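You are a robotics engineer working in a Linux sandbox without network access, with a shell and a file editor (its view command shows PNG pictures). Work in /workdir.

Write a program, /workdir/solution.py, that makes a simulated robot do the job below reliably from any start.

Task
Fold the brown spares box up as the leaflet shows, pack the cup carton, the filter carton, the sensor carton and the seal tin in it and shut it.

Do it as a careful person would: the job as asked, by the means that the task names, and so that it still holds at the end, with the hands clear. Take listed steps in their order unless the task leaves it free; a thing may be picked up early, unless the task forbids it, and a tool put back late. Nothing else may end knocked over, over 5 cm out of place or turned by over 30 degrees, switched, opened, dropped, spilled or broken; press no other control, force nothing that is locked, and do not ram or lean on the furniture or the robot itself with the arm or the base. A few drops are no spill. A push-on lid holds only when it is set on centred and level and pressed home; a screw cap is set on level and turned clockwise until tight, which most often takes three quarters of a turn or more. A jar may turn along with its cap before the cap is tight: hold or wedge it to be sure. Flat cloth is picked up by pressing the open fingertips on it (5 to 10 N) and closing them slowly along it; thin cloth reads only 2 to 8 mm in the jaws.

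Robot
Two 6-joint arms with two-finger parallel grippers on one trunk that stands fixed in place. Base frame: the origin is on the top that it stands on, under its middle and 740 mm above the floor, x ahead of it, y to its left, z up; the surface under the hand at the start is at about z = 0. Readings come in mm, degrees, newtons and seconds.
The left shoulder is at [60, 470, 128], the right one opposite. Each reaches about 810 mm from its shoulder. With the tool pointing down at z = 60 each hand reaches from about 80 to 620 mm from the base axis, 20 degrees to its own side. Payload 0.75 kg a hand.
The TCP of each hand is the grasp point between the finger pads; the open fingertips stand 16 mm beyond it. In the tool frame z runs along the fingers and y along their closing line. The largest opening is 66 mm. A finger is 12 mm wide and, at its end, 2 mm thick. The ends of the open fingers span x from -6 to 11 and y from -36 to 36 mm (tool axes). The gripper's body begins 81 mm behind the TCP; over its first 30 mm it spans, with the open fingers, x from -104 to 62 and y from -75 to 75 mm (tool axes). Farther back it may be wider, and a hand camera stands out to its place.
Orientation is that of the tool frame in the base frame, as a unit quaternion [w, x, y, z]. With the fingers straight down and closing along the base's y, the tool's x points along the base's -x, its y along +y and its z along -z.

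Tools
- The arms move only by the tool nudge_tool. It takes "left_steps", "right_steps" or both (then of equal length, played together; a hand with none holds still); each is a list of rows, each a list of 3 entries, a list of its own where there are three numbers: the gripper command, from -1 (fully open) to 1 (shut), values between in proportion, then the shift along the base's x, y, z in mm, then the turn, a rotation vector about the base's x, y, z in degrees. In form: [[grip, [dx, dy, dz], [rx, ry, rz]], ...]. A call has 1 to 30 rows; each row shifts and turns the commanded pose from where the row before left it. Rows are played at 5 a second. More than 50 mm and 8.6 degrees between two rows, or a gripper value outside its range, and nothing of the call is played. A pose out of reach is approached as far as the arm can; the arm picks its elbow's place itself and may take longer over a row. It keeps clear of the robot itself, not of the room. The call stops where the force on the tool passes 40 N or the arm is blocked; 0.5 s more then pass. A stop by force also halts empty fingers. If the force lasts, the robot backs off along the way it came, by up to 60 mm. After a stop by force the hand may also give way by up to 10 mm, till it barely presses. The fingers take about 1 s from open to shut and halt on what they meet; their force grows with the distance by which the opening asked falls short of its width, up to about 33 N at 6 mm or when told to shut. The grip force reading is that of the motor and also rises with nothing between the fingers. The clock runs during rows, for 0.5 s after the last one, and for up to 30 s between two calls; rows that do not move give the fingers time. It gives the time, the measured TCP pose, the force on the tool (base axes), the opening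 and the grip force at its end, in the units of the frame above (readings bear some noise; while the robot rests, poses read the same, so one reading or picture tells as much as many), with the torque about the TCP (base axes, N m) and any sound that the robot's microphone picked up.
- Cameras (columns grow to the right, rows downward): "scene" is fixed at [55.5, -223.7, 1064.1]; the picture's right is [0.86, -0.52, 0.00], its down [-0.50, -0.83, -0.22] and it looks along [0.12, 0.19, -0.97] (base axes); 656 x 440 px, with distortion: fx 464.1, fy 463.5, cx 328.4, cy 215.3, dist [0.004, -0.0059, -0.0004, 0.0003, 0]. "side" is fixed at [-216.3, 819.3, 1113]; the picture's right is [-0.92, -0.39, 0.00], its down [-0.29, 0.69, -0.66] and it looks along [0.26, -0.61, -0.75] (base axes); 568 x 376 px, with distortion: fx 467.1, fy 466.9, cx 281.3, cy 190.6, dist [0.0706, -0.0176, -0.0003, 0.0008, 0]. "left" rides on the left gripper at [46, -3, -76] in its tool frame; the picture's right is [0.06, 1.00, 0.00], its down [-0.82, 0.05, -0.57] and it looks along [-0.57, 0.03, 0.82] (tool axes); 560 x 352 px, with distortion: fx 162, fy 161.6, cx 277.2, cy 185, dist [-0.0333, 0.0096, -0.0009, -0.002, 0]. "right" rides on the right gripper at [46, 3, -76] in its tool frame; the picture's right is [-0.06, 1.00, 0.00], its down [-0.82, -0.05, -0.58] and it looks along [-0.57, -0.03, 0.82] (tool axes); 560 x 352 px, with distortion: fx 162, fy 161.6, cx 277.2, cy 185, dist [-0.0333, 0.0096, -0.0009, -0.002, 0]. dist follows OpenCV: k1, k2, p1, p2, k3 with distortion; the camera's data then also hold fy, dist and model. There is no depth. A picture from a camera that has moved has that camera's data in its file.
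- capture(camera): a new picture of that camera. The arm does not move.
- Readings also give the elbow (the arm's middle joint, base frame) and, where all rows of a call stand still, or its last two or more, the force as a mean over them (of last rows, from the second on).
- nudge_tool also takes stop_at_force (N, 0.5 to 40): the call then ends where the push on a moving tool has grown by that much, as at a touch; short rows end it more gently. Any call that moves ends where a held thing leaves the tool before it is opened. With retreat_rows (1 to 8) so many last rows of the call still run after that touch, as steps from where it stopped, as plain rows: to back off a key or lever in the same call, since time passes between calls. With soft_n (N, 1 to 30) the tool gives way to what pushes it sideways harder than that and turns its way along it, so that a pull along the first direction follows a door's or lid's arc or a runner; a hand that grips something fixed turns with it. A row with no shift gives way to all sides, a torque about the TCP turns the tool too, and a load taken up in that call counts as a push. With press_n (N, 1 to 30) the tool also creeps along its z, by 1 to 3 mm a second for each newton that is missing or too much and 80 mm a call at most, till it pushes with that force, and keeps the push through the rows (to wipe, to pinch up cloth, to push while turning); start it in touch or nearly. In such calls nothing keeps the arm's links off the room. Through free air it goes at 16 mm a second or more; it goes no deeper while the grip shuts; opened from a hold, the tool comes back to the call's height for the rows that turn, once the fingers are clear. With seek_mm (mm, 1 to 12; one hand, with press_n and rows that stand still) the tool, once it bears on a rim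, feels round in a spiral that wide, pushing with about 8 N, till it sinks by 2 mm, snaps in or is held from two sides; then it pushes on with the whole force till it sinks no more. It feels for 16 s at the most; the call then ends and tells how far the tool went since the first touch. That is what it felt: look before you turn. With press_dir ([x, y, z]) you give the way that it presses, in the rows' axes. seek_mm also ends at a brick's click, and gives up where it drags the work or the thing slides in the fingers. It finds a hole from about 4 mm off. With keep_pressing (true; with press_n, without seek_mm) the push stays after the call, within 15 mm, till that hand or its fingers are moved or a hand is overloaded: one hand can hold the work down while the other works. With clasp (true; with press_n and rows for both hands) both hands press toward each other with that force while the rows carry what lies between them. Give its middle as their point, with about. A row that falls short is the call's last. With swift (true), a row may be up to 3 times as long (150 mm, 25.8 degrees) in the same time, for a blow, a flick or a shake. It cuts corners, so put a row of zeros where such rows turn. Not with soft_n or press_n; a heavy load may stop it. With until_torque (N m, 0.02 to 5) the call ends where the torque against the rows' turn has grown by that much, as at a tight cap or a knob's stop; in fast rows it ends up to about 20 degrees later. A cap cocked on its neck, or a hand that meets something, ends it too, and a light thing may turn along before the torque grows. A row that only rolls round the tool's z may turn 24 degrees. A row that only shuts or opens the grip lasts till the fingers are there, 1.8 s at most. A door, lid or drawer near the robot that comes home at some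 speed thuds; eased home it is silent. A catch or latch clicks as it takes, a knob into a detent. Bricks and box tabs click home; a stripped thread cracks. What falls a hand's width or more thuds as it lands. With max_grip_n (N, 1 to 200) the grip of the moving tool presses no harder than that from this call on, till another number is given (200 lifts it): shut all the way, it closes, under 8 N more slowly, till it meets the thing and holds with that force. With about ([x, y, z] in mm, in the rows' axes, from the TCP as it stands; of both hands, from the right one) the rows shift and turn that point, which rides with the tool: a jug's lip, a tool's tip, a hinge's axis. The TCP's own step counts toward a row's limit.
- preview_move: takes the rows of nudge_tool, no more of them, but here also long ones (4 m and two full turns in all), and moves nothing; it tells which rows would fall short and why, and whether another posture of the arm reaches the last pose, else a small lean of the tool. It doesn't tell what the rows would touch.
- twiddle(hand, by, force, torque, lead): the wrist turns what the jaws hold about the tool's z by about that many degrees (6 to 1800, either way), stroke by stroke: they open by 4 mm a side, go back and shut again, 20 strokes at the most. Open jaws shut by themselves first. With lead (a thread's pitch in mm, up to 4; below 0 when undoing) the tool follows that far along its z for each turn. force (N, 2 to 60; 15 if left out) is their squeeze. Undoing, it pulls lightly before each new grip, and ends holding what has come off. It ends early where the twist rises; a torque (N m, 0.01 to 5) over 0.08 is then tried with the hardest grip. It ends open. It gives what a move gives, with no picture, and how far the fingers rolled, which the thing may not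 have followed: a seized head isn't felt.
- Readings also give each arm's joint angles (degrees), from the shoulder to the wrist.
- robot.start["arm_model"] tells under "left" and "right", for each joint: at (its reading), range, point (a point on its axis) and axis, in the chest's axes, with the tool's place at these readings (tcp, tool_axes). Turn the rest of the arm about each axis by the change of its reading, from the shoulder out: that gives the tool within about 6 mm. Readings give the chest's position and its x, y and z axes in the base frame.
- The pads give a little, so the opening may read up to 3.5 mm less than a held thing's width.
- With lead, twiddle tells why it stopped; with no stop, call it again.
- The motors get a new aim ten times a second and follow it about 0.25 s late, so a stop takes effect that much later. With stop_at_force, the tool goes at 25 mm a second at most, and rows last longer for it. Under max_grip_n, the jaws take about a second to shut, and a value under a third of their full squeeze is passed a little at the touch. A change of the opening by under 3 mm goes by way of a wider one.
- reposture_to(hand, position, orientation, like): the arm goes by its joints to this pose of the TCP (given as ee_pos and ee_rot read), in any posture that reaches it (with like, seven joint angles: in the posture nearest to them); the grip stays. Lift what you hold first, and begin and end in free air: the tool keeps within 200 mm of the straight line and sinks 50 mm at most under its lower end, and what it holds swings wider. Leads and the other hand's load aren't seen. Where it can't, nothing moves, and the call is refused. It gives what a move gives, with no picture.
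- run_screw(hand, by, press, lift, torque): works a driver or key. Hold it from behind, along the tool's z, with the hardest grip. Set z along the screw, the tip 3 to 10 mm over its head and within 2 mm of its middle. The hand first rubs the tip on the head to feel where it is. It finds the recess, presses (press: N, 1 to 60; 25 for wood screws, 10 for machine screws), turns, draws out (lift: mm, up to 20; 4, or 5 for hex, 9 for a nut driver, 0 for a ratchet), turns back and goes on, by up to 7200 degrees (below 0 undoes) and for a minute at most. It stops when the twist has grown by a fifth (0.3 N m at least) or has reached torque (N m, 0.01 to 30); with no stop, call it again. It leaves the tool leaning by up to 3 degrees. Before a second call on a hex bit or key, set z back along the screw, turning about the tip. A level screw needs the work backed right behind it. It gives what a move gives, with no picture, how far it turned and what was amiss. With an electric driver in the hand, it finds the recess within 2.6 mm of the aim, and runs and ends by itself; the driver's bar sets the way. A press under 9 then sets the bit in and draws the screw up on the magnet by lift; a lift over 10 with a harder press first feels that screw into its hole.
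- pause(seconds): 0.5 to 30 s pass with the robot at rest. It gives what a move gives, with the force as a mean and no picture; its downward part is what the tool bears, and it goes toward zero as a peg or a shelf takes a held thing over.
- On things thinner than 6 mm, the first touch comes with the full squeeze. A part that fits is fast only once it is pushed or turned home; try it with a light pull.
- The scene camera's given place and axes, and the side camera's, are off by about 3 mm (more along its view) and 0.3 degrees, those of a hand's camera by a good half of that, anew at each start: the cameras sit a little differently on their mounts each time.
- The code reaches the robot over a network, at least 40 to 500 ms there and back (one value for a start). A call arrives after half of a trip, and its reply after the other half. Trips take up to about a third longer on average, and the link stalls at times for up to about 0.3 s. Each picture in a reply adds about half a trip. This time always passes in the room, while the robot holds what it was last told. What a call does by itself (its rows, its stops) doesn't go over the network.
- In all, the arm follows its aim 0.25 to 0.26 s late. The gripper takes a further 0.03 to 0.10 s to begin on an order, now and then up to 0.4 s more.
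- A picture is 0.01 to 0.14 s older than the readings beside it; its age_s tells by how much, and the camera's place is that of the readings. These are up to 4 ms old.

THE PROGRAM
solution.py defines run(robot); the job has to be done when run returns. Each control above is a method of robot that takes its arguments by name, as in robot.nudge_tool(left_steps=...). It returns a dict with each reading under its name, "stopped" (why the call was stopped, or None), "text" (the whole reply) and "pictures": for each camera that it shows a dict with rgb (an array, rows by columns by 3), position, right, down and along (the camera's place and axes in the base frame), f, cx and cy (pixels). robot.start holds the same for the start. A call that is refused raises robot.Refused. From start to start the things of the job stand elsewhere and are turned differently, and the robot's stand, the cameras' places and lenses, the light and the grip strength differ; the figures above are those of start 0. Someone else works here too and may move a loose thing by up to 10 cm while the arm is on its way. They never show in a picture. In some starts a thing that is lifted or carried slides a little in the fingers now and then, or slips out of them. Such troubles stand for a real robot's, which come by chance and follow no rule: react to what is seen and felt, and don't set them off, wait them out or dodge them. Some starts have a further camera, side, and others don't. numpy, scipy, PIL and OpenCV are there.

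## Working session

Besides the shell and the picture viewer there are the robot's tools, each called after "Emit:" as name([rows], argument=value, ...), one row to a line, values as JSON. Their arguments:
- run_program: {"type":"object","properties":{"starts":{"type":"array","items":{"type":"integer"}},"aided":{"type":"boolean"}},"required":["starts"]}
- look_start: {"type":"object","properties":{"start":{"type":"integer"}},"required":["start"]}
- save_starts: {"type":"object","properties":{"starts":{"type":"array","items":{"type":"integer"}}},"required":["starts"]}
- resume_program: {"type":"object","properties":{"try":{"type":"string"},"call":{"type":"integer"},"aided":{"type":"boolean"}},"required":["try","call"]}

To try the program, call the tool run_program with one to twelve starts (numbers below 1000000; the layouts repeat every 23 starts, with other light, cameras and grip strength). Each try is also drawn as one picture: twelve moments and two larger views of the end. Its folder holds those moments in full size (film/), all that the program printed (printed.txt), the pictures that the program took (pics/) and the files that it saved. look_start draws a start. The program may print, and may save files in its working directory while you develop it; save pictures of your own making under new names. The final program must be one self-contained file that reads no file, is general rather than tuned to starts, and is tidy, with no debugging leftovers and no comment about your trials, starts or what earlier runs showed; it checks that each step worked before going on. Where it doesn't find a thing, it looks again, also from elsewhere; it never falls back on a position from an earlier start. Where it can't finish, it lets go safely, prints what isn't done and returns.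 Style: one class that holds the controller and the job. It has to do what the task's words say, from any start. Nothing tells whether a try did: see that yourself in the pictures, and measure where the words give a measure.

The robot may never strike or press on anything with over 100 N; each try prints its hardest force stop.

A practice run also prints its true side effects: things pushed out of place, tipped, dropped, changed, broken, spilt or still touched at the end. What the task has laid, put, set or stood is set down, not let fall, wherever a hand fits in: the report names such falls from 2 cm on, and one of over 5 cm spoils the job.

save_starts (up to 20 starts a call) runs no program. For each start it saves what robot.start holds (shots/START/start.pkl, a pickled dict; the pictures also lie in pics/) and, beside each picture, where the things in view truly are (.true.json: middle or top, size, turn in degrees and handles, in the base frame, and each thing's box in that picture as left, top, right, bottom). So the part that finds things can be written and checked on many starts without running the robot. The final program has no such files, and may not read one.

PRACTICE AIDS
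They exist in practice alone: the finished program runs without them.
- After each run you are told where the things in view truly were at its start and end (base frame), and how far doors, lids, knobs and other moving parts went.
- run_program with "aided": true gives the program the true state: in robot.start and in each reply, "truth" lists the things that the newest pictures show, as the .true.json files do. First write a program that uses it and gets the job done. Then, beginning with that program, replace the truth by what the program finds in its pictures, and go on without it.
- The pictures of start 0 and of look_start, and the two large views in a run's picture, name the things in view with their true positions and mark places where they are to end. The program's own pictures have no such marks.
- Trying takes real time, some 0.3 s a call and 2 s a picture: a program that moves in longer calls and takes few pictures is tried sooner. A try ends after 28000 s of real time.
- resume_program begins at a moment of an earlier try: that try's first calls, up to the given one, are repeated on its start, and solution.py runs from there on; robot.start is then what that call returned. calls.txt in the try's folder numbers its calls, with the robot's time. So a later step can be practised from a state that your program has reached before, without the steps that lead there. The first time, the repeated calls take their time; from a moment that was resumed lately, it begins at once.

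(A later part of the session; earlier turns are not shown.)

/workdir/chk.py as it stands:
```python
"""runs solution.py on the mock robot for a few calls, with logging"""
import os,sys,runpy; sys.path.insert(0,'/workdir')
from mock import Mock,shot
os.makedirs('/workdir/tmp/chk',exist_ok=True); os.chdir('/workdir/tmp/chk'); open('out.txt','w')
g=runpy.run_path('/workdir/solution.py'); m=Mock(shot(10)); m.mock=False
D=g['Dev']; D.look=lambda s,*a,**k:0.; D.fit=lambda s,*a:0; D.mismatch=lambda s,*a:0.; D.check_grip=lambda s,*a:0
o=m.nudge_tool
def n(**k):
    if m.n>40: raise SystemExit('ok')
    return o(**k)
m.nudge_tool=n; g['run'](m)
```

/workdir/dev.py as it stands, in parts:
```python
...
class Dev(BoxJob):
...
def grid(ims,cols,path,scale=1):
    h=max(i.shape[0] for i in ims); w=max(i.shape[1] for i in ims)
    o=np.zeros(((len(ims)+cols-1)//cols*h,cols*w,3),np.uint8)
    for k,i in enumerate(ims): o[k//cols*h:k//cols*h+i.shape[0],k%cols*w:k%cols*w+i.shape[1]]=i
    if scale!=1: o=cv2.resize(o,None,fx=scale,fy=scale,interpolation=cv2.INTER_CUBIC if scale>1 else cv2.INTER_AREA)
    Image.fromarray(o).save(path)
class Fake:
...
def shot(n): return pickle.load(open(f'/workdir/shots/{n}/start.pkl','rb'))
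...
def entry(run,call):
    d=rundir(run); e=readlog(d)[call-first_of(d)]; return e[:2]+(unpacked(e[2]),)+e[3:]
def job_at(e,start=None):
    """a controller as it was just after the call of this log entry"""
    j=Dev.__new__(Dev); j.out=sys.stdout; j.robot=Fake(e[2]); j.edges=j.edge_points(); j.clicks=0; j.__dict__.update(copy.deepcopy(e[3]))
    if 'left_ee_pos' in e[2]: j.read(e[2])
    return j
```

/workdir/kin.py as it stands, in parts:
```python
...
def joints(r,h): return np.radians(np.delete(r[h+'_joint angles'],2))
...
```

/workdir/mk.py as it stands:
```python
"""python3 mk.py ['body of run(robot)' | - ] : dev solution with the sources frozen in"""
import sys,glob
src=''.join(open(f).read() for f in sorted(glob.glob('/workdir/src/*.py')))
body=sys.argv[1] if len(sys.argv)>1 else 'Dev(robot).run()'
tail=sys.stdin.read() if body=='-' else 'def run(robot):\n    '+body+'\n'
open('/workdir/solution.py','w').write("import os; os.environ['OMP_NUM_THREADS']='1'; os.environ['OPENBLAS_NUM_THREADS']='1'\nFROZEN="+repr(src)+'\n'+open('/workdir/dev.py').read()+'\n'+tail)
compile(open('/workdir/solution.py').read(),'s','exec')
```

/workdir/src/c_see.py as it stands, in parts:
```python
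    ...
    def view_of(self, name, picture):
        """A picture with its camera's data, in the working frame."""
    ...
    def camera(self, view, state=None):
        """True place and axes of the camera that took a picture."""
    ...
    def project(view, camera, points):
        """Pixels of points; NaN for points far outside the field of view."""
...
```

```bash
cd /workdir; python3 mk.py 'j=Dev(robot); j.last_step=9; j.run()'; python3 chk.py
```

```text
ok
```

Emit:
run_program(starts=[0,5,20,7], aided=true)

```text
start 0: the program ran to its end; ended at 598 s after 244 calls; force stops 0; side effects: none; picture: runs/041_start0/film.png
truly, at the start (base frame, mm): brown spares box middle [159.0, 139.0, 2.0], turned 18.0 degrees; cup carton middle [87.0, -313.0, 15.0], turned 79.0 degrees; brown spares box inside top [158.0, 140.0, 3.0], turned 18.0 degrees; filter carton middle [108.0, -228.0, 14.0], turned 70.0 degrees; sensor carton middle [169.0, -335.0, 14.0], turned 72.0 degrees; seal tin middle [192.0, -251.0, 14.0], turned 75.0 degrees; brown spares box right front ear middle [303.0, 82.0, 2.0], turned to -0.0 degrees (shut 90.0, open 0.0); brown spares box inner wall middle [204.0, -4.0, 2.0], turned to 0.0 degrees (shut 90.0, open 0.0); brown spares box wall top middle [196.0, 21.0, 2.0], turned to -0.0 degrees (shut 90.0, open 0.0); brown spares box front wall middle [188.0, 47.0, 2.0], turned to -0.0 degrees (shut 90.0, open 0.0); leaflet middle [486.0, 77.0, 133.0], turned -90.0 degrees; brown spares box right side middle [274.0, 175.0, 2.0], turned to 0.0 degrees (shut 90.0, open 0.0); brown spares box left front ear middle [73.0, 10.0, 2.0], turned to -0.0 degrees (shut 90.0, open 0.0); brown spares box left side middle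 [44.0, 102.0, 2.0], turned to 0.0 degrees (shut 90.0, open 0.0); brown spares box right back ear middle [245.0, 266.0, 2.0], turned to 0.0 degrees (shut 90.0, open 0.0); brown spares box back wall middle [130.0, 230.0, 2.0], turned to -0.0 degrees (shut 90.0, open 0.0)
truly, at the end (base frame, mm): brown spares box middle [208.0, 90.0, 2.0], turned 2.0 degrees; cup carton middle [87.0, -313.0, 15.0], turned 79.0 degrees; brown spares box inside top [207.0, 92.0, 3.0], turned 2.0 degrees; filter carton middle [108.0, -228.0, 14.0], turned 70.0 degrees; sensor carton middle [169.0, -335.0, 14.0], turned 72.0 degrees; seal tin middle [192.0, -251.0, 14.0], turned 75.0 degrees; brown spares box right lid wing middle [312.0, 283.0, 2.0], turned to 0.1 degrees (shut 90.0, open 0.0); brown spares box right back ear middle [275.0, 165.0, 26.0], turned to 80.7 degrees (shut 90.0, open 0.0); brown spares box lid flap middle [199.0, 363.0, 2.0], turned to 0.0 degrees (shut 90.0, open 0.0); brown spares box lid middle [202.0, 277.0, 2.0], turned to 0.1 degrees (shut 90.0, open 0.0); leaflet middle [486.0, 77.0, 133.0], turned -90.0 degrees; brown spares box right side middle [304.0, 93.0, 26.0], turned to 89.4 degrees (shut 90.0, open 0.0); brown spares box back wall middle [204.0, 186.0, 2.0], turned to -0.1 degrees (shut 90.0, open 0.0); spares tray middle [139.0, -282.0, 6.0], turned 75.0 degrees; brown spares box left back ear middle [135.0, 161.0, 26.0], turned to 80.3 degrees (shut 90.0, open 0.0); brown spares box left lid wing middle [91.0, 276.0, 2.0], turned to 0.1 degrees (shut 90.0, open 0.0)
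truly, parts that move: brown spares box right front ear turns from 90 (shut) to 0 (open) degrees: -0 at the start, -20.2 to 136.5 on the way, 89.6 at the end; brown spares box inner wall turns from 90 (shut) to 0 (open) degrees: 0 at the start, 0 to 108.6 on the way, 98 at the end; brown spares box wall top turns from 90 (shut) to 0 (open) degrees: -0 at the start, -0 to 98.6 on the way, 81 at the end; brown spares box front wall turns from 90 (shut) to 0 (open) degrees: -0 at the start, -0 to 90.8 on the way, 89.5 at the end; brown spares box right side turns from 90 (shut) to 0 (open) degrees: 0 at the start, 0 to 143.1 on the way, 89.4 at the end; brown spares box left front ear turns from 90 (shut) to 0 (open) degrees: -0 at the start, -19.1 to 137.7 on the way, 89.6 at the end; brown spares box left side turns from 90 (shut) to 0 (open) degrees: 0 at the start, 0 to 142.9 on the way, 89.5 at the end; brown spares box right back ear turns from 90 (shut) to 0 (open) degrees: 0 at the start, -20.1 to 138.6 on the way, 80.7 at the end

start 5: the program ran to its end; ended at 987 s after 436 calls; force stops 1, the hardest at 40 N; side effects: none; picture: runs/041_start5/film.png
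truly, at the start (base frame, mm): brown spares box middle [174.0, -128.0, 2.0], turned 160.0 degrees; cup carton middle [253.0, 334.0, 15.0], turned -86.0 degrees; brown spares box inside top [173.0, -130.0, 3.0], turned 160.0 degrees; filter carton middle [254.0, 247.0, 14.0], turned -95.0 degrees; sensor carton middle [168.0, 334.0, 14.0], turned -93.0 degrees; seal tin middle [167.0, 247.0, 14.0], turned -90.0 degrees; brown spares box left lid wing middle [213.0, -343.0, 2.0], turned to 0.0 degrees (shut 90.0, open 0.0); brown spares box left back ear middle [255.0, -259.0, 2.0], turned to 0.0 degrees (shut 90.0, open 0.0); spares tray middle [210.0, 291.0, 6.0], turned -90.0 degrees; brown spares box left side middle [287.0, -169.0, 2.0], turned to 0.0 degrees (shut 90.0, open 0.0); brown spares box lid flap middle [81.0, -384.0, 2.0], turned to 0.0 degrees (shut 90.0, open 0.0); brown spares box lid middle [110.0, -303.0, 2.0], turned to 0.0 degrees (shut 90.0, open 0.0); brown spares box back wall middle [141.0, -218.0, 2.0], turned to -0.0 degrees (shut 90.0, open 0.0); brown spares box left front ear middle [320.0, -77.0, 2.0], turned to -0.0 degrees (shut 90.0, open 0.0)
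truly, at the end (base frame, mm): brown spares box middle [216.0, -119.0, 2.0], turned 178.0 degrees; cup carton middle [253.0, 334.0, 15.0], turned -86.0 degrees; brown spares box inside top [216.0, -121.0, 3.0], turned 178.0 degrees; filter carton middle [254.0, 247.0, 14.0], turned -95.0 degrees; sensor carton middle [168.0, 334.0, 14.0], turned -93.0 degrees; seal tin middle [167.0, 247.0, 14.0], turned -90.0 degrees; brown spares box left lid wing middle [320.0, -312.0, 2.0], turned to 0.2 degrees (shut 90.0, open 0.0); brown spares box left back ear middle [289.0, -200.0, 29.0], turned to 68.3 degrees (shut 90.0, open 0.0); brown spares box lid flap middle [207.0, -392.0, 2.0], turned to 0.1 degrees (shut 90.0, open 0.0); brown spares box lid middle [210.0, -306.0, 2.0], turned to 0.1 degrees (shut 90.0, open 0.0); spares tray middle [210.0, 291.0, 6.0], turned -90.0 degrees; brown spares box left side middle [316.0, -123.0, 25.0], turned to 81.4 degrees (shut 90.0, open 0.0); brown spares box back wall middle [213.0, -215.0, 2.0], turned to -0.1 degrees (shut 90.0, open 0.0); brown spares box right back ear middle [141.0, -190.0, 29.0], turned to 80.3 degrees (shut 90.0, open 0.0); brown spares box right lid wing middle [100.0, -305.0, 2.0], turned to 0.2 degrees (shut 90.0, open 0.0); brown spares box left front ear middle [291.0, -49.0, 30.0], turned to 80.2 degrees (shut 90.0, open 0.0)
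truly, parts that move: brown spares box left lid wing turns from 90 (shut) to 0 (open) degrees: 0 at the start, 0 to 0.2 on the way, 0.2 at the end; brown spares box left back ear turns from 90 (shut) to 0 (open) degrees: 0 at the start, -23 to 137 on the way, 68.3 at the end; brown spares box left side turns from 90 (shut) to 0 (open) degrees: 0 at the start, 0 to 144.4 on the way, 81.4 at the end; brown spares box lid flap turns from 90 (shut) to 0 (open) degrees: 0 at the start, 0 to 0.1 on the way, 0.1 at the end; brown spares box lid turns from 90 (shut) to 0 (open) degrees: 0 at the start, -0.3 to 0.1 on the way, 0.1 at the end; brown spares box back wall turns from 90 (shut) to 0 (open) degrees: -0 at the start, -4.8 to 3.3 on the way, -0.1 at the end; brown spares box left front ear turns from 90 (shut) to 0 (open) degrees: -0 at the start, -23 to 136.7 on the way, 80.2 at the end; brown spares box right back ear turns from 90 (shut) to 0 (open) degrees: 0 at the start, -24.6 to 138 on the way, 80.3 at the end
Stopped, because a pose was out of reach. Not done: fold and lock the front wall.

start 20: the program ran to its end; ended at 310 s after 162 calls; force stops 0; side effects: none; picture: runs/041_start20/film.png
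truly, at the start (base frame, mm): brown spares box middle [135.0, 146.0, 2.0], turned -3.0 degrees; cup carton middle [259.0, -284.0, 15.0], turned -176.0 degrees; brown spares box inside top [135.0, 148.0, 3.0], turned -3.0 degrees; filter carton middle [172.0, -286.0, 14.0], turned 175.0 degrees; sensor carton middle [258.0, -199.0, 14.0], turned 177.0 degrees; seal tin middle [171.0, -199.0, 14.0], turned -180.0 degrees; brown spares box right front ear middle [250.0, 43.0, 2.0], turned to -0.0 degrees (shut 90.0, open 0.0); brown spares box right side middle [255.0, 141.0, 2.0], turned to 0.0 degrees (shut 90.0, open 0.0); brown spares box inner wall middle [128.0, -3.0, 2.0], turned to 0.0 degrees (shut 90.0, open 0.0); brown spares box wall top middle [129.0, 23.0, 2.0], turned to -0.0 degrees (shut 90.0, open 0.0); brown spares box front wall middle [130.0, 51.0, 2.0], turned to -0.0 degrees (shut 90.0, open 0.0); leaflet middle [494.0, 149.0, 133.0], turned -99.0 degrees; spares tray middle [216.0, -241.0, 6.0], turned -180.0 degrees; brown spares box right back ear middle [260.0, 236.0, 2.0], turned to 0.0 degrees (shut 90.0, open 0.0); brown spares box left front ear middle [10.0, 55.0, 2.0], turned to -0.0 degrees (shut 90.0, open 0.0); brown spares box back wall middle [139.0, 242.0, 2.0], turned to -0.0 degrees (shut 90.0, open 0.0)
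truly, at the end (base frame, mm): brown spares box middle [205.0, 90.0, 2.0], turned 0.0 degrees; cup carton middle [259.0, -284.0, 15.0], turned -176.0 degrees; brown spares box inside top [205.0, 91.0, 3.0], turned 0.0 degrees; filter carton middle [172.0, -286.0, 14.0], turned 175.0 degrees; sensor carton middle [258.0, -199.0, 14.0], turned 177.0 degrees; seal tin middle [171.0, -199.0, 14.0], turned -180.0 degrees; leaflet middle [494.0, 149.0, 133.0], turned -99.0 degrees; brown spares box right lid wing middle [316.0, 278.0, 2.0], turned to 0.1 degrees (shut 90.0, open 0.0); brown spares box right back ear middle [308.0, 184.0, 25.0], turned to -9.3 degrees (shut 90.0, open 0.0); brown spares box lid flap middle [206.0, 362.0, 2.0], turned to -0.0 degrees (shut 90.0, open 0.0); brown spares box lid middle [206.0, 276.0, 2.0], turned to 0.0 degrees (shut 90.0, open 0.0); spares tray middle [216.0, -241.0, 6.0], turned -180.0 degrees; brown spares box back wall middle [205.0, 185.0, 2.0], turned to -0.0 degrees (shut 90.0, open 0.0); brown spares box right side middle [303.0, 89.0, 26.0], turned to 85.2 degrees (shut 90.0, open 0.0); brown spares box left lid wing middle [96.0, 279.0, 2.0], turned to 0.0 degrees (shut 90.0, open 0.0); brown spares box right front ear middle [307.0, -8.0, 25.0], turned to -9.3 degrees (shut 90.0, open 0.0)
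truly, parts that move: brown spares box right front ear turns from 90 (shut) to 0 (open) degrees: -0 at the start, -22.9 to 0.1 on the way, -9.3 at the end; brown spares box right side turns from 90 (shut) to 0 (open) degrees: 0 at the start, 0 to 144.3 on the way, 85.2 at the end; brown spares box inner wall turns from 90 (shut) to 0 (open) degrees: 0 at the start, 0 to 0 on the way, -0 at the end; brown spares box wall top turns from 90 (shut) to 0 (open) degrees: -0 at the start, -0 to -0 on the way, -0 at the end; brown spares box front wall turns from 90 (shut) to 0 (open) degrees: -0 at the start, -0 to 0.3 on the way, 0.1 at the end; brown spares box right back ear turns from 90 (shut) to 0 (open) degrees: 0 at the start, -22.8 to 0.3 on the way, -9.3 at the end; brown spares box left front ear turns from 90 (shut) to 0 (open) degrees: -0 at the start, -0 to 0.3 on the way, 0.2 at the end; brown spares box back wall turns from 90 (shut) to 0 (open) degrees: -0 at the start, -0.1 to 0.2 on the way, -0 at the end
Stopped, because a pose was out of reach. Not done: fold a side up; fold a back ear in; fold a back ear in; fold a front ear in; fold a front ear in; fold and lock the front wall.

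start 7: the program ran to its end; ended at 597 s after 274 calls; force stops 0; side effects: none; picture: runs/041_start7/film.png
truly, at the start (base frame, mm): brown spares box middle [187.0, -119.0, 2.0], turned -151.0 degrees; cup carton middle [55.0, 317.0, 15.0], turned -24.0 degrees; brown spares box inside top [187.0, -121.0, 3.0], turned -151.0 degrees; filter carton middle [133.0, 277.0, 14.0], turned -33.0 degrees; sensor carton middle [15.0, 242.0, 14.0], turned -31.0 degrees; seal tin middle [91.0, 200.0, 14.0], turned -28.0 degrees; brown spares box left front ear middle [245.0, 24.0, 2.0], turned to -0.0 degrees (shut 90.0, open 0.0); brown spares box left side middle [292.0, -61.0, 2.0], turned to 0.0 degrees (shut 90.0, open 0.0); brown spares box front wall middle [140.0, -35.0, 2.0], turned to -0.0 degrees (shut 90.0, open 0.0); brown spares box left back ear middle [338.0, -144.0, 2.0], turned to 0.0 degrees (shut 90.0, open 0.0); brown spares box wall top middle [127.0, -11.0, 2.0], turned to -0.0 degrees (shut 90.0, open 0.0); brown spares box inner wall middle [114.0, 12.0, 2.0], turned to -0.0 degrees (shut 90.0, open 0.0); brown spares box back wall middle [233.0, -203.0, 2.0], turned to -0.0 degrees (shut 90.0, open 0.0); brown spares box left lid wing middle [374.0, -232.0, 2.0], turned to 0.0 degrees (shut 90.0, open 0.0); brown spares box right front ear middle [34.0, -92.0, 2.0], turned to -0.0 degrees (shut 90.0, open 0.0); brown spares box right side middle [81.0, -178.0, 2.0], turned to 0.0 degrees (shut 90.0, open 0.0)
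truly, at the end (base frame, mm): brown spares box middle [216.0, -95.0, 2.0], turned -176.0 degrees; cup carton middle [55.0, 317.0, 15.0], turned -24.0 degrees; brown spares box inside top [216.0, -96.0, 3.0], turned -176.0 degrees; filter carton middle [133.0, 277.0, 14.0], turned -33.0 degrees; sensor carton middle [15.0, 242.0, 14.0], turned -31.0 degrees; seal tin middle [91.0, 200.0, 14.0], turned -28.0 degrees; brown spares box left lid wing middle [339.0, -276.0, 2.0], turned to 0.2 degrees (shut 90.0, open 0.0); brown spares box lid flap middle [235.0, -366.0, 2.0], turned to -0.0 degrees (shut 90.0, open 0.0); brown spares box lid middle [229.0, -281.0, 2.0], turned to 0.0 degrees (shut 90.0, open 0.0); brown spares box left back ear middle [293.0, -162.0, 28.0], turned to 81.0 degrees (shut 90.0, open 0.0); brown spares box back wall middle [223.0, -190.0, 2.0], turned to -0.0 degrees (shut 90.0, open 0.0); brown spares box left side middle [315.0, -88.0, 26.0], turned to 84.7 degrees (shut 90.0, open 0.0); brown spares box right back ear middle [150.0, -172.0, 27.0], turned to 80.5 degrees (shut 90.0, open 0.0); brown spares box right lid wing middle [120.0, -291.0, 2.0], turned to 0.1 degrees (shut 90.0, open 0.0); spares tray middle [73.0, 259.0, 6.0], turned -28.0 degrees; brown spares box left front ear middle [281.0, -17.0, 28.0], turned to 80.9 degrees (shut 90.0, open 0.0)
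truly, parts that move: brown spares box left front ear turns from 90 (shut) to 0 (open) degrees: -0 at the start, -17.8 to 138.2 on the way, 80.9 at the end; brown spares box left side turns from 90 (shut) to 0 (open) degrees: 0 at the start, 0 to 142.4 on the way, 84.7 at the end; brown spares box front wall turns from 90 (shut) to 0 (open) degrees: -0 at the start, -0 to 1.1 on the way, 0.1 at the end; brown spares box left back ear turns from 90 (shut) to 0 (open) degrees: 0 at the start, -17.7 to 138.3 on the way, 81 at the end; brown spares box wall top turns from 90 (shut) to 0 (open) degrees: -0 at the start, -0 to -0 on the way, -0 at the end; brown spares box inner wall turns from 90 (shut) to 0 (open) degrees: -0 at the start, -0 to -0 on the way, -0 at the end; brown spares box back wall turns from 90 (shut) to 0 (open) degrees: -0 at the start, -0.3 to 0.3 on the way, -0 at the end; brown spares box left lid wing turns from 90 (shut) to 0 (open) degrees: 0 at the start, 0 to 0.2 on the way, 0.2 at the end
Stopped, because the left hand has no room for its work. Not done: fold a front ear in; fold and lock the front wall.
```

```bash
cd /workdir; for s in 0 20 7; do echo == $s; grep -v "  look\|choose" runs/041_start$s/out.txt | cut -c1-170; done
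```

```text
== 0
[6] STEP 0 calibrate left t 10 box [163.8 139.8  17.6]
[18] STEP 1 calibrate right t 32 box [159.5 139.1  17.6]
[30] STEP 2 fold_side + t 62 box [160.8 139.4  17.7]
[30] slide 16.0 [array([60. , 50. ,  4.5]), array([ 40. , -45. ,   6.5])]
[47] slide 16.0 [array([60. , 50. ,  4.5]), array([ 40. , -45. ,   6.5])]
[73]   peck [99.3 96.1  0.4] 0.6 3.1
[96]   done s+ 86/85
[96] STEP 3 fold_side - t 217 box [202.5  88.1   5. ]
[96] slide 16.0 [array([ 0. , 50. ,  4.5]), array([ 40. , -45. ,   4.5])]
[124]   peck [-100.    97.6    0.7] 0.5 3.3
[147]   done s- 86/85
[147] STEP 4 fold_ear back + t 332 box [209.4  91.    1.8]
[157]   done be+ 79/81
[157] STEP 5 fold_ear back - t 364 box [209.1  90.8   1.8]
[167]   done be- 79/81
[167] STEP 6 fold_ear front + t 395 box [208.7  90.2   1.7]
[183]   done fe+ 79/80
[183] STEP 7 fold_ear front - t 446 box [208.   92.1   1.9]
[199]   done fe- 79/81
[199] STEP 8 fold_front t 500 box [206.7  93.5   1.3]
[240]   done front 90/90 rim 89/81 inner 90/98
[244] END t 598 dbox [ 0.8  0.6 -0.2] be+ 77/81
== 20
[6] STEP 0 calibrate left t 9 box [142.3 144.5  -2.7]
[18] STEP 1 calibrate right t 28 box [140.3 145.7  -2.7]
[30] STEP 2 fold_side + t 52 box [139.5 145.1  -2.9]
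[30] slide 16.0 [array([ 0. , 50. ,  4.5]), array([ 40. , -45. ,   6.5])]
[59]   peck [99.  95.6  1.1] 0.3 3.0
[82]   done s+ 86/85
[82] STEP 3 fold_side - t 162 box [209.   91.3  -0.4]
[88] TROUBLE a pose was out of reach
[110] TROUBLE a pose was out of reach
[132] TROUBLE a pose was out of reach
[154] TROUBLE a pose was out of reach
[162] END t 310 dbox [ 3.7 -1.7 -0.4] 
== 7
[6] STEP 0 calibrate left t 9 box [182.3 122.2 -29.1]
[18] STEP 1 calibrate right t 28 box [183.3 120.1 -29.1]
[30] STEP 2 fold_side + t 50 box [182.1 121.  -29.1]
[30] slide 16.0 [array([60. , 50. ,  6.5]), array([ 40. , -45. ,   6.5])]
[47] slide 16.0 [array([60. , 50. ,  4.5]), array([ 40. , -45. ,   5.5])]
[63] slide 16.0 [array([60. , 50. ,  5.5]), array([ 40. , -45. ,   6.5])]
[91]   peck [99.4 95.6  0.2] -3.5 3.0
[114]   done s+ 86/84
[114] STEP 3 fold_side - t 238 box [204.6  98.3  -5. ]
[122]   peck [-100.9   96.6    3.2] 0.7 3.3
[123]   peck [-95.   96.3   3.3] 0.7 3.3
[124]   peck [-102.3   95.9    3.3] 0.7 3.3
[125]   peck [-94.1  96.7   3.3] 0.7 3.3
[126]   peck [-105.9   95.6    2.9] 0.7 3.3
[127]   peck [-95.3  96.1   3.2] 0.7 3.3
[128]   peck [-94.6  95.6   3.1] 0.7 3.3
[129]   peck [-107.6   93.9    2.9] 0.7 3.3
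[129] TROUBLE the finger did not find the slit beside the ear
[153]   peck [-99.7  97.8   0.9] 0.6 3.5
[177]   done s- 87/85
[177] STEP 4 fold_ear back + t 369 box [205.1  96.7  -6. ]
[194]   done be+ 79/81
[194] STEP 5 fold_ear back - t 421 box [205.7  97.1  -5.9]
[211]   done be- 79/81
[211] STEP 6 fold_ear front + t 471 box [204.4  94.9  -5.7]
[227]   done fe+ 79/81
[227] STEP 7 fold_ear front - t 517 box [201.4  94.9  -6.3]
[227] slide 12.0 [array([ 0. , 50. ,  4.5]), array([ 40. , -45. ,   6.5])]
[244] TROUBLE the left hand has no room for its work
[254] TROUBLE the left hand has no room for its work
[262] TROUBLE the left hand has no room for its work
[270] TROUBLE the left hand has no room for its work
[274] END t 597 dbox [-3.7  1.7  0. ] 
```

```bash
cd /workdir; for s in 5; do echo == $s; grep -v "  look\|choose" runs/041_start$s/out.txt | cut -c1-170; done
```

```text
== 5
[6] STEP 0 calibrate left t 8 box [166.  128.2  20.1]
[18] STEP 1 calibrate right t 30 box [167.8 127.2  20.1]
[30] STEP 2 fold_side + t 54 box [167.9 128.8  20.2]
[30] slide 16.0 [array([ 0. , 50. ,  4.5]), array([ 40. , -45. ,   5.5])]
[46] slide 16.0 [array([60. , 50. ,  4.5]), array([ 40. , -45. ,   6.5])]
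[61] slide 16.0 [array([60. , 50. ,  4.5]), array([ 40. , -45. ,   6.5])]
[87]   peck [95.8 97.   5. ] -1.3 5.1
[88]   peck [99.6 96.7  2.3] -1.3 5.1
[89] TROUBLE the right hand does not hold the ear
[113]   peck [98.2 95.   5.3] -0.9 5.3
[114]   peck [98.2 95.8  5.4] -0.9 5.3
[115]   peck [99.5 96.3  2.7] -0.9 5.3
[116] TROUBLE the right hand does not hold the ear
[140]   peck [99.6 97.3  3.1] -0.6 5.6
[141] TROUBLE the right hand does not hold the ear
[165]   peck [99.1 94.9  3.7] 3.7 6.0
[188]   done s+ 86/86
[188] STEP 3 fold_side - t 408 box [196.9  82.8   5.2]
[188] slide 16.0 [array([ 0. , 50. ,  4.5]), array([ 40. , -45. ,   4.5])]
[216]   peck [-100.4   97.4    4.3] 1.6 4.3
[217]   peck [-95.9  97.3   4.3] 1.6 4.3
[218]   peck [-102.4   97.5    4.3] 1.6 4.3
[219]   peck [-94.6  97.5   4.3] 1.6 4.3
[220]   peck [-103.    97.1    4.4] 1.6 4.3
[221]   peck [-97.4  97.4   4. ] 1.6 4.3
[222]   peck [-95.6  97.6   4.4] 1.6 4.3
[223]   peck [-104.8   98.7    4.2] 1.6 4.3
[223] TROUBLE the finger did not find the slit beside the ear
[247]   peck [-99.4  97.1   1.9] 2.1 4.8
[270]   done s- 88/86
[270] STEP 4 fold_ear back + t 589 box [211.4  89.6   1. ]
[280]   done be+ 79/80
[280] STEP 5 fold_ear back - t 620 box [211.4  89.6   1. ]
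[290]   done be- 79/81
[290] STEP 6 fold_ear front + t 651 box [210.3  89.3   1.4]
[306]   done fe+ 79/80
[306] STEP 7 fold_ear front - t 701 box [209.9  89.7   1.6]
[323]   done fe- 79/80
[323] STEP 8 fold_front t 756 box [209.   91.2   1.2]
[354] TROUBLE a pose was out of reach
[359] STOP stopped in row 4 (left hand): the force on the tool passed its limit at 40 N (the readings are from after the  [('back_off', 9), ('park', 3), ('withdraw', 2)]
[359] TROUBLE stopped in row 4 (left hand): the force on the tool passed its limit at 40 N (the readings are from after the stop); the commanded pose is now the measured 
[378] TROUBLE the left hand does not hold the front wall
[430] TROUBLE a pose was out of reach
[436] END t 986 dbox [-7.1 12.4 -1.9] s+ 89/81 fe+ 90/80 be+ 76/68
```

```bash
cd /workdir; python3 show.py 041_start5 83 90 -1; python3 show.py 041_start5 161 167 -1; echo; python3 show.py 041_start5 336 360; python3 - <<'E'
from dev import *
for run,c in (('041_start20',88),('041_start5',354),('041_start5',430)):
    e=entry(run,c); print(run,c,e[4],e[2]['text'][:420]); j=job_at(e); print({h:np.degrees(j.joints[h]) for h in HANDS},{h:np.degrees(e[3]['order'][h]) for h in HANDS})
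E
```

```text
84 fold_side17.start_side13 l [93.3 95.6 12.1] err[0 1 0] F[2 -1 5] w59.7 box[209 91 4 0]
85 7.start_side14.enter_slit10.touch2 l [91.3 97. 5.2] err[-2 2 -1] F[4 -4 15] w59.9 box[209 91 4 0]
86 7.start_side14.enter_slit10.touch2 l [93.2 97.7 5.1] err[0 3 2] F[-1 4 21] w59.6 box[209 91 4 0]
87 7.start_side14.enter_slit14.touch2 l [95.8 97. 5.] err[-3 2 1] F[-3 3 19] w59.9 box[209 91 4 0]
88 7.start_side14.enter_slit14.touch2 l [99.6 96.7 2.3] err[-1 2 -2] F[-3 3 11] w59.7 box[209 91 4 0]
89 fold_side17.start_side16 l [103.3 96.2 2.5] err[5 -1 0] F[19 -14 -4] w47.2 box[211 90 3 0]
90 back_off7.release3 l [97.8 94.9 4.4] err[3 -1 1] F[-7 9 -1] w63.8 box[208 90 4 0]
162 fold_side17.start_side13 l [93.1 95.5 12.1] err[0 1 0] F[2 -1 5] w59.9 box[207 84 4 0]
163 7.start_side14.enter_slit10.touch2 l [93.7 95. 9.7] err[0 0 3] F[1 0 24] w58.6 box[206 84 4 0]
164 7.start_side14.enter_slit10.touch2 l [92.3 94.1 6.] err[-1 -1 3] F[-1 2 22] w60.1 box[206 84 4 0]
165 7.start_side14.enter_slit14.touch2 l [99.1 94.9 3.7] err[-1 0 -1] F[-5 6 11] w59.6 box[206 84 4 0]
166 fold_side17.start_side16 l [100.2 94.7 3.3] err[0 0 2] F[7 -7 3] w41.6 box[206 83 4 0]
167 fold_side17.start_side18 l [103.9 93.3 7.8] err[3 -2 4] F[2 -1 12] w41.0 box[206 83 4 0] s+=53 be+=-2

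336 fold_front4.tip_box9 l [97.1 13.8 23.3] err[1 -3 0] F[-1 2 4] w1.7 box[212 90 1 0] s+=91
337 fold_front4.tip_box11 l [98.1 23.2 66.2] err[2 -1 1] F[7 -9 -4] w1.7 box[213 95 2 10] back=2 s+=85
338 fold_front5 r [50.5 -149.8 6.8] err[1 0 0] F[-4 -10 4] w0.0 box[212 95 2 10]
339 fold_front6 l [96.5 17.4 23.1] err[0 0 0] F[4 -3 20] w1.8 box[210 95 0 0] front=18 rim=10 inner=8 back=0 s+=90
340 fold_front7 r [50.6 -123.7 53.4] err[1 -1 -2] F[-6 -10 -2] w0.0 box[209 96 0 0] front=43 fe+=86
343 fold_front9.look3.capture2.wait1 box[209 96 0 0]
345 fold_front13 r [52.3 -112. 68.6] err[2 0 -1] F[1 -1 -7] w0.0 box[209 96 0 0] front=58 rim=7 inner=6 fe-=83 fe+=88
346 fold_front13 r [50.2 -102.1 75.3] err[0 -1 -3] F[-7 -13 -3] w20.3 box[209 96 0 0] front=72 fe-=86
347 fold_front13 r [49.8 -90.2 75.9] err[0 0 -1] F[-6 -13 0] w49.5 box[209 96 0 0] front=88 rim=6 inner=5 fe-=89 fe+=90
348 fold_front13 r [49.8 -67.2 60.6] err[0 -1 0] F[-5 -15 3] w62.9 box[209 96 0 0] front=91 rim=35 inner=13 s-=82 fe-=94
349 fold_front13 r [49.1 -50.7 38.] err[-1 0 -2] F[-4 -14 3] w55.4 box[209 96 0 0] rim=77 s-=87 fe-=98
350 fold_front13 r [47.5 -50.4 26.9] err[-3 1 -3] F[-4 -16 5] w47.5 box[209 96 0 0] rim=98 inner=15 s-=90 fe-=92
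351 fold_front13 r [46.5 -58.3 17.8] err[-3 -2 -7] F[-6 -12 3] w45.4 box[209 96 0 0] inner=38 fe-=90
352 fold_front13 r [47.4 -62.4 13.8] err[-3 -3 -6] F[-5 -11 3] w36.3 box[209 96 0 0] inner=54
353 fold_front13 r [47.9 -61.8 14.4] err[-2 0 -2] F[-7 -12 0] w27.7 box[209 95 0 0] inner=59
354 fold_front15.release3 l [92. 21.9 8.1] err[-5 7 -15] F[4 -1 4] w4.0 box[206 88 3 0] inner=58
355 back_off7.release3 l [89.3 21.7 6.7] err[-3 0 -1] F[2 -2 3] w20.1 box[206 88 3 0]
356 back_off7.release3 r [48.7 -61. 18.5] err[0 3 4] F[-1 -4 0] w43.8 box[206 84 2 1] front=88 rim=91 inner=45
357 back_off7.release4 r [44.4 -68.2 54.6] err[-4 -5 -15] F[-7 -20 -22] w43.8 box[204 80 2 5] front=81 rim=77 inner=40 back=3 s-=89
358 back_off8.reposture5 box[203 81 1 5]
359 back_off9.park3.withdraw2.travel35 r [23.2 -79. 65.3] err[-150 362 -216] F[-6 -17 -3] w42.8 box[192 84 -2 0] front=52 rim=57 inner=30 back=0 s-=86 fe-=84 s+=86 fe+=84 be+=68 STOP
360 back_off7.release3 l [88.4 16.5 11.] err[0 -3 2] F[5 -5 -5] w36.5 box[192 84 -2 0]
041_start20 88 [('fold_side', 17), ('start_side', 14), ('enter_slit', 10), ('touch', 2), ('move', 4)] time_s: 174.9
left_ee_pos: [82.1, 192.9, 28.5]
left_ee_rot: [0.016, -0.678, 0.735, -0.017]
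left_contact_force: [0.6, -2.6, 3.5]
left_torque: [0.26, 0.01, 0.03]
left_grip_width: 59.9
left_grasp_force: 0.1
left_joint angles: [87.4, -1.1, 0.0, 133.2, -3.7, 47.6, 175.1]
left_elbow: [62.0, 415.5, 428.4]
left hand out of reach, approached as far as the arm can: row 7 (row 7: joint 6 at its end (1 is at the shoulder); short
{'left': array([ 87.4,  -1.2, 133.2,  -3.6,  47.7, 175.1]), 'right': array([ 72.7,  25.8, 103.6,   3.7,  17.9, 137.4])} {'left': array([  89.9,    0.8,  134.7,   -8.2,   45.5, -173.3]), 'right': array([ 72.7,  27.7, 104.7,   3.4,  18.4, 138. ])}
041_start5 354 [('fold_front', 15), ('release', 3), ('move', 4)] time_s: 819.0
left_ee_pos: [260.9, -35.1, 27.5]
left_ee_rot: [0.028, 0.021, 0.999, 0.019]
left_contact_force: [-7.2, 12.2, 2.2]
left_torque: [-0.33, -0.06, -0.06]
left_grip_width: 27.3
left_grasp_force: 2.8
left_joint angles: [69.7, 45.1, 0.0, 58.6, -3.9, 77.2, 68.1]
left_elbow: [147.6, 232.1, 296.8]
right_ee_pos: [298.8, -123.1, 22.3]
right_ee_rot: [0.161, -0.686, 0.692, 0.158]
right_contact_force: [3.6, 1.4, 3.9]
r
{'left': array([ 47.5,  13.9, 118.6,  33.6,  31.9, -68.4]), 'right': array([69.7, 45. , 58.6, -3.9, 77.2, 68.1])} {'left': array([ 47.9,  10.3, 117.2,  34.6,  31.1, -67.8]), 'right': array([69.4, 44.8, 58.2, -4.2, 77.5, 68.4])}
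041_start5 430 [('fold_front', 15), ('release', 3), ('move', 4)] time_s: 970.1
left_ee_pos: [271.5, -63.3, 25.5]
left_ee_rot: [0.03, 0.015, 0.999, -0.006]
left_contact_force: [-8.5, 18.6, 1.0]
left_torque: [-0.1, 0.04, 0.05]
left_grip_width: 27.0
left_grasp_force: 0.0
left_joint angles: [69.4, 51.0, 0.0, 47.7, -3.0, 79.4, 68.2]
left_elbow: [153.3, 216.5, 269.6]
right_ee_pos: [302.0, -147.2, 27.8]
right_ee_rot: [-0.16, 0.694, -0.683, -0.161]
right_contact_force: [-2.0, -2.1, 2.8]
r
{'left': array([ 44. ,  11.2, 121.4,  35.2,  33.9, -74.2]), 'right': array([69.4, 50.9, 47.8, -3. , 79.5, 68.2])} {'left': array([ 44.2,   8.4, 120.4,  37.5,  32.7, -76. ]), 'right': array([69.9, 55.4, 37.7, -4.8, 87.8, 69. ])}
```

```bash
cd /workdir; grep "choose\|look" runs/041_start7/out.txt | tail -12 | cut -c1-200; grep "choose" runs/041_start0/out.txt | cut -c1-100
```

```text
[194] choose left 20.0 (1, 0.0) [ 55. -20.]
[205]   look l [ 1.1  4.  -1.6] moved 3 cpu 0.2 dbox [-3.6  1.9  0.3] 
[211] choose right 20.0 (1, 0.0) [ 5. 20.]
[221]   look r [4.7 3.1 0.5] moved 3 cpu 0.2 dbox [-3.6  1.9 -0.3] 
[244]   look r [ 1.6 -0.4  0.6] moved 10 cpu 0.2 dbox [-3.5  1.6 -0. ] 
[244] choose right -5.0 (-1, 0.4) [55. 20.]
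[252]   look moved 0 cpu 0.4 dbox [-3.5  1.6  0. ] 
[254] choose right -5.0 (-1, 0.4) [55. 20.]
[260]   look moved 0 cpu 0.4 dbox [-3.7  1.7  0. ] 
[262] choose right -5.0 (-1, 0.4) [55. 20.]
[268]   look moved 0 cpu 0.4 dbox [-3.7  1.7  0. ] 
[270] choose right -5.0 (-1, 0.4) [55. 20.]
[61] choose left 9.0 (1,) [  0. -40.]
[81] choose left 20.0 (1, 25.0) None
[112] choose left 11.0 (1,) [  0. -40.]
[132] choose left 20.0 (1, 25.0) None
[147] choose left 20.0 (-1, 0.0) None
[157] choose left 20.0 (1, 0.0) None
[167] choose right 20.0 (1, 0.0) [ 5. 20.]
[183] choose right 5.0 (-1, 0.4) [55. 20.]
[202] choose right 20.0 (1,) None
[206] choose left 20.0 (1,) None
```

```bash
cd /workdir; python3 show.py 041_start5 111 116 -1; python3 show.py 041_start5 138 141 -1; grep "choose\|look" runs/041_start5/out.txt | sed -n 5,22p | cut -c1-150; python3 - <<'E'
from dev import *
for run,c in (('041_start5',354),('041_start5',430)):
    e=entry(run,c); t=e[2]['text']; print(t[t.index('out of reach')-20:][:500])
e=entry('041_start5',89); print(e[1]); print(e[2]['text'])
E
```

```text
111 7.start_side14.enter_slit10.touch2 l [93.1 96.2 5.7] err[0 1 -1] F[2 -2 14] w59.8 box[208 89 4 0]
112 7.start_side14.enter_slit10.touch2 l [93.4 94.7 5.3] err[0 0 2] F[2 0 24] w59.5 box[208 89 4 0]
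113 7.start_side14.enter_slit14.touch2 l [98.2 95. 5.3] err[-1 0 1] F[-2 2 18] w59.3 box[208 89 4 0]
114 7.start_side14.enter_slit14.touch2 l [98.2 95.8 5.4] err[0 1 1] F[0 0 18] w59.3 box[208 89 4 0]
115 7.start_side14.enter_slit14.touch2 l [99.5 96.3 2.7] err[-1 1 -2] F[0 -1 16] w59.3 box[208 89 4 0]
116 fold_side17.start_side16 l [102.5 96.1 3.] err[6 0 0] F[19 -13 -2] w49.4 box[209 88 3 0]
138 7.start_side14.enter_slit10.touch2 l [92.8 96.3 5.8] err[0 1 -1] F[6 -5 18] w60.7 box[207 86 4 0]
139 7.start_side14.enter_slit10.touch2 l [91.9 95.8 5.6] err[-1 1 3] F[0 -1 24] w60.3 box[207 86 4 0]
140 7.start_side14.enter_slit14.touch2 l [99.6 97.3 3.1] err[0 2 -2] F[-1 2 12] w60.2 box[207 86 4 0]
141 fold_side17.start_side16 l [102.6 97.2 3.1] err[6 0 0] F[17 -12 -8] w50.0 box[209 86 3 0]
[75]   look r [ 1.  -0.8 -0.1] moved 11 cpu 0.2 dbox [-6.1  0.7 -0.1] 
[75] choose left 10.0 (1,) [  0. -40.]
[83]   look l [ 0.8  4.  -2.7] moved 1 cpu 0.2 dbox [-5.4  1.4 -0.2] 
[99]   look moved 1 cpu 0.4 dbox [-5.1  0.6  0.1] 
[101] choose left 10.0 (1,) [  0. -40.]
[109]   look l [ 0.   1.3 -0.4] moved 1 cpu 0.2 dbox [-5.6  2.   0.1] 
[126]   look moved 2 cpu 0.4 dbox [-6.2  1.5  0.1] 
[128] choose left 10.0 (1,) [  0. -40.]
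[136]   look l [ 0.   1.5 -0.8] moved 1 cpu 0.2 dbox [-5.8  1.5  0. ] 
[151]   look moved 1 cpu 0.3 dbox [-5.6  1.5 -0.1] 
[153] choose left 10.0 (1,) [  0. -40.]
[161]   look l [ 0.9  2.4 -1.1] moved 2 cpu 0.2 dbox [-6.6  2.3 -0.2] 
[173]   look l [ 2.   1.2 -4.6] moved 4 cpu 0.5 dbox [-5.6  1.  -0.3] 
[173] choose left 20.0 (1, 25.0) None
[177]   look l [1.9 1.7 0.1] moved 0 cpu 0.2 dbox [-5.6  1.6 -0.2] 
[188]   look l [ 1.7 -0.6  1.6] moved 2 cpu 0.6 dbox [-5.1  0.8  0.2] 
[204]   look r [-3.8 -1.2  2. ] moved 5 cpu 0.2 dbox [-5.3  0.8 -0.1] 
[204] choose left 11.0 (1,) [  0. -40.]
, 404.9]
right hand out of reach, approached as far as the arm can: row 1 (row 1: the arm would meet the other arm; short by 20.0 mm and 3.0 degrees)
right joints allow a turn about the tool's z of: [240.0, 0.0]
chest position: [-0.0, 0.1, 128.0]
chest axes: [[1.0, 0.0, 0.0], [0.0, 1.0, 0.0], [0.0, 0.0, 1.0]]
, 408.0]
right hand out of reach, approached as far as the arm can: row 1 (row 1: the arm would meet the other arm; short by 12.0 mm and 2.0 degrees)
right joints allow a turn about the tool's z of: [250.0, 0.0]
chest position: [-0.0, 0.1, 128.0]
chest axes: [[1.0, 0.0, 0.0], [0.0, 1.0, 0.0], [0.0, 0.0, 1.0]]
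stops so far: 1, the hardest at 40 N
{'right_steps': [[-0.7835497835497836, [4.287958021632164, 4.314112588624965, 5.1142651130820695], [0.4411742225187979, 0.8414217920303627, -0.29690463276091816]], [-0.748917748917749, [-0.11632856024203875, -0.2871477384718446, -0.9541132135049395], [0.0653675629829929, 1.2485162960635787, 0.0037567484911275907]], [-0.7142857142857142, [-0.12371332932309542, -0.2880396656485118, -0.9715169586228285], [0.06539435947329947, 1.2501714300269628, 0.003040784821030619]], [-0.6796536796536796, [-0.13184395361889756, -0.28868979614040313, -0.988674482236803], [0.06541774621760395, 1.2519031066963922, 0.0023482223293377485]], [-0.645021645021645, [-0.1406832926709285, -0.2890785240778655, -1.0055449936407967], [0.06544512361066887, 1.2537064354750835, 0.0016843188921811787]], [-0.6103896103896105, [-0.15018964952349734, -0.28919153954402077, -1.0220896488131075], [0.06548297317751237, 1.2555755911693351, 0.0010532564125111431]], [-0.5757575757575757, [-0.16031787559671784, -0.28901969258768645, -1.0382720884173864], [0.065536802330223, 1.2575040951662873, 0.00045824539971539314]], [-0.4242424242424243, [-4.631461477748871, -2.274284963865938, 4.688715310057319], [0.7371391016445217, -0.7338173801034961, 0.1638614394619163]], [-0.16666666666666674, [-1.8766434444971765, -1.0777515145882433, 0.6172563651091991], [-0.3193000065987304, 0.3279800259988537, 0.008785348241641714]], [0.09090909090909094, [-1.8273286548592864, -1.0358946562941753, 0.6292789711021101], [-0.3072818509321133, 0.31393553651537087, 0.00839187532288075]], [0.09090909090909094, [1.1405853172163916e-05, 1.1583126251935028e-05, 8.98300095286686e-06], [1.9748411495917463e-06, -1.9504961509404035e-06, -1.3993294128445363e-08]], [0.09090909090909094, [1.750777300912887e-11, 1.7706724975141697e-11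, 5.030642569181509e-12], [2.489131205871646e-12, -2.4764576016226755e-12, -3.6003106842460596e-14]], [0.09090909090909094, [-1.7053025658242404e-13, -1.9895196601282805e-13, -1.7053025658242404e-13], [-3.738968770931552e-14, 3.5749571188689875e-14, 5.51455466753262e-16]], [0.09090909090909094, [-2.2737367544323206e-13, -1.9895196601282805e-13, -5.684341886080802e-14], [-3.947628145896537e-14, 4.131404605111059e-14, -2.9272722894206214e-15]]], 'max_grip_n': 25}
time_s: 195.9
left_ee_pos: [201.5, -45.1, 16.8]
left_ee_rot: [-0.054, -0.442, 0.847, -0.29]
left_contact_force: [2.0, -5.9, 17.9]
left_mean force: [2.79, -5.19, 19.01]
left_torque: [-0.41, -0.13, 0.08]
left_grip_width: 0.1
left_grasp_force: 26.0
left_joint angles: [75.0, 26.6, 0.0, 102.1, -3.6, 17.0, 133.2]
left_elbow: [108.2, 288.1, 369.2]
right_ee_pos: [330.8, -192.4, 14.5]
right_ee_rot: [-0.002, -0.685, 0.728, 0.01]
right_contact_force: [19.6, 12.4, -4.3]
right_mean force: [17.71, 13.33, -3.2]
right_torque: [-0.03, 0.76, 0.16]
right_grip_width: 47.2
right_grasp_force: 20.5
right_joint angles: [45.1, 17.9, 0.0, 109.2, 1.5, 53.0, -42.4]
right_elbow: [163.6, -365.0, 394.6]
right joints allow a turn about the tool's z of: [210.0, -130.0]
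chest position: [-0.0, 0.1, 128.0]
chest axes: [[1.0, 0.0, 0.0001], [0.0, 1.0, 0.0], [-0.0001, 0.0, 1.0]]
```

```bash
cd /workdir; python3 - <<'E'
from dev import *
ims=[]
for n in (5,7,0,2,15,20):
    s=shot(n); j=Dev(Fake(s),False); v=j.view_of('scene',s['pictures']['scene']); im=s['pictures']['scene']['rgb'].copy()
    for x in (300,360,420):
        p=j.project(v,j.camera(v),np.array([[x,y,0.] for y in range(-600,600,20)]))
        for a in p:
            if np.isfinite(a).all(): cv2.circle(im,(int(a[0]),int(a[1])),1,(255,0,0) if x==360 else (0,0,255),-1)
    ims.append(im)
grid(ims,3,'tmp/a.png')
E
```

```text
(no output)
```

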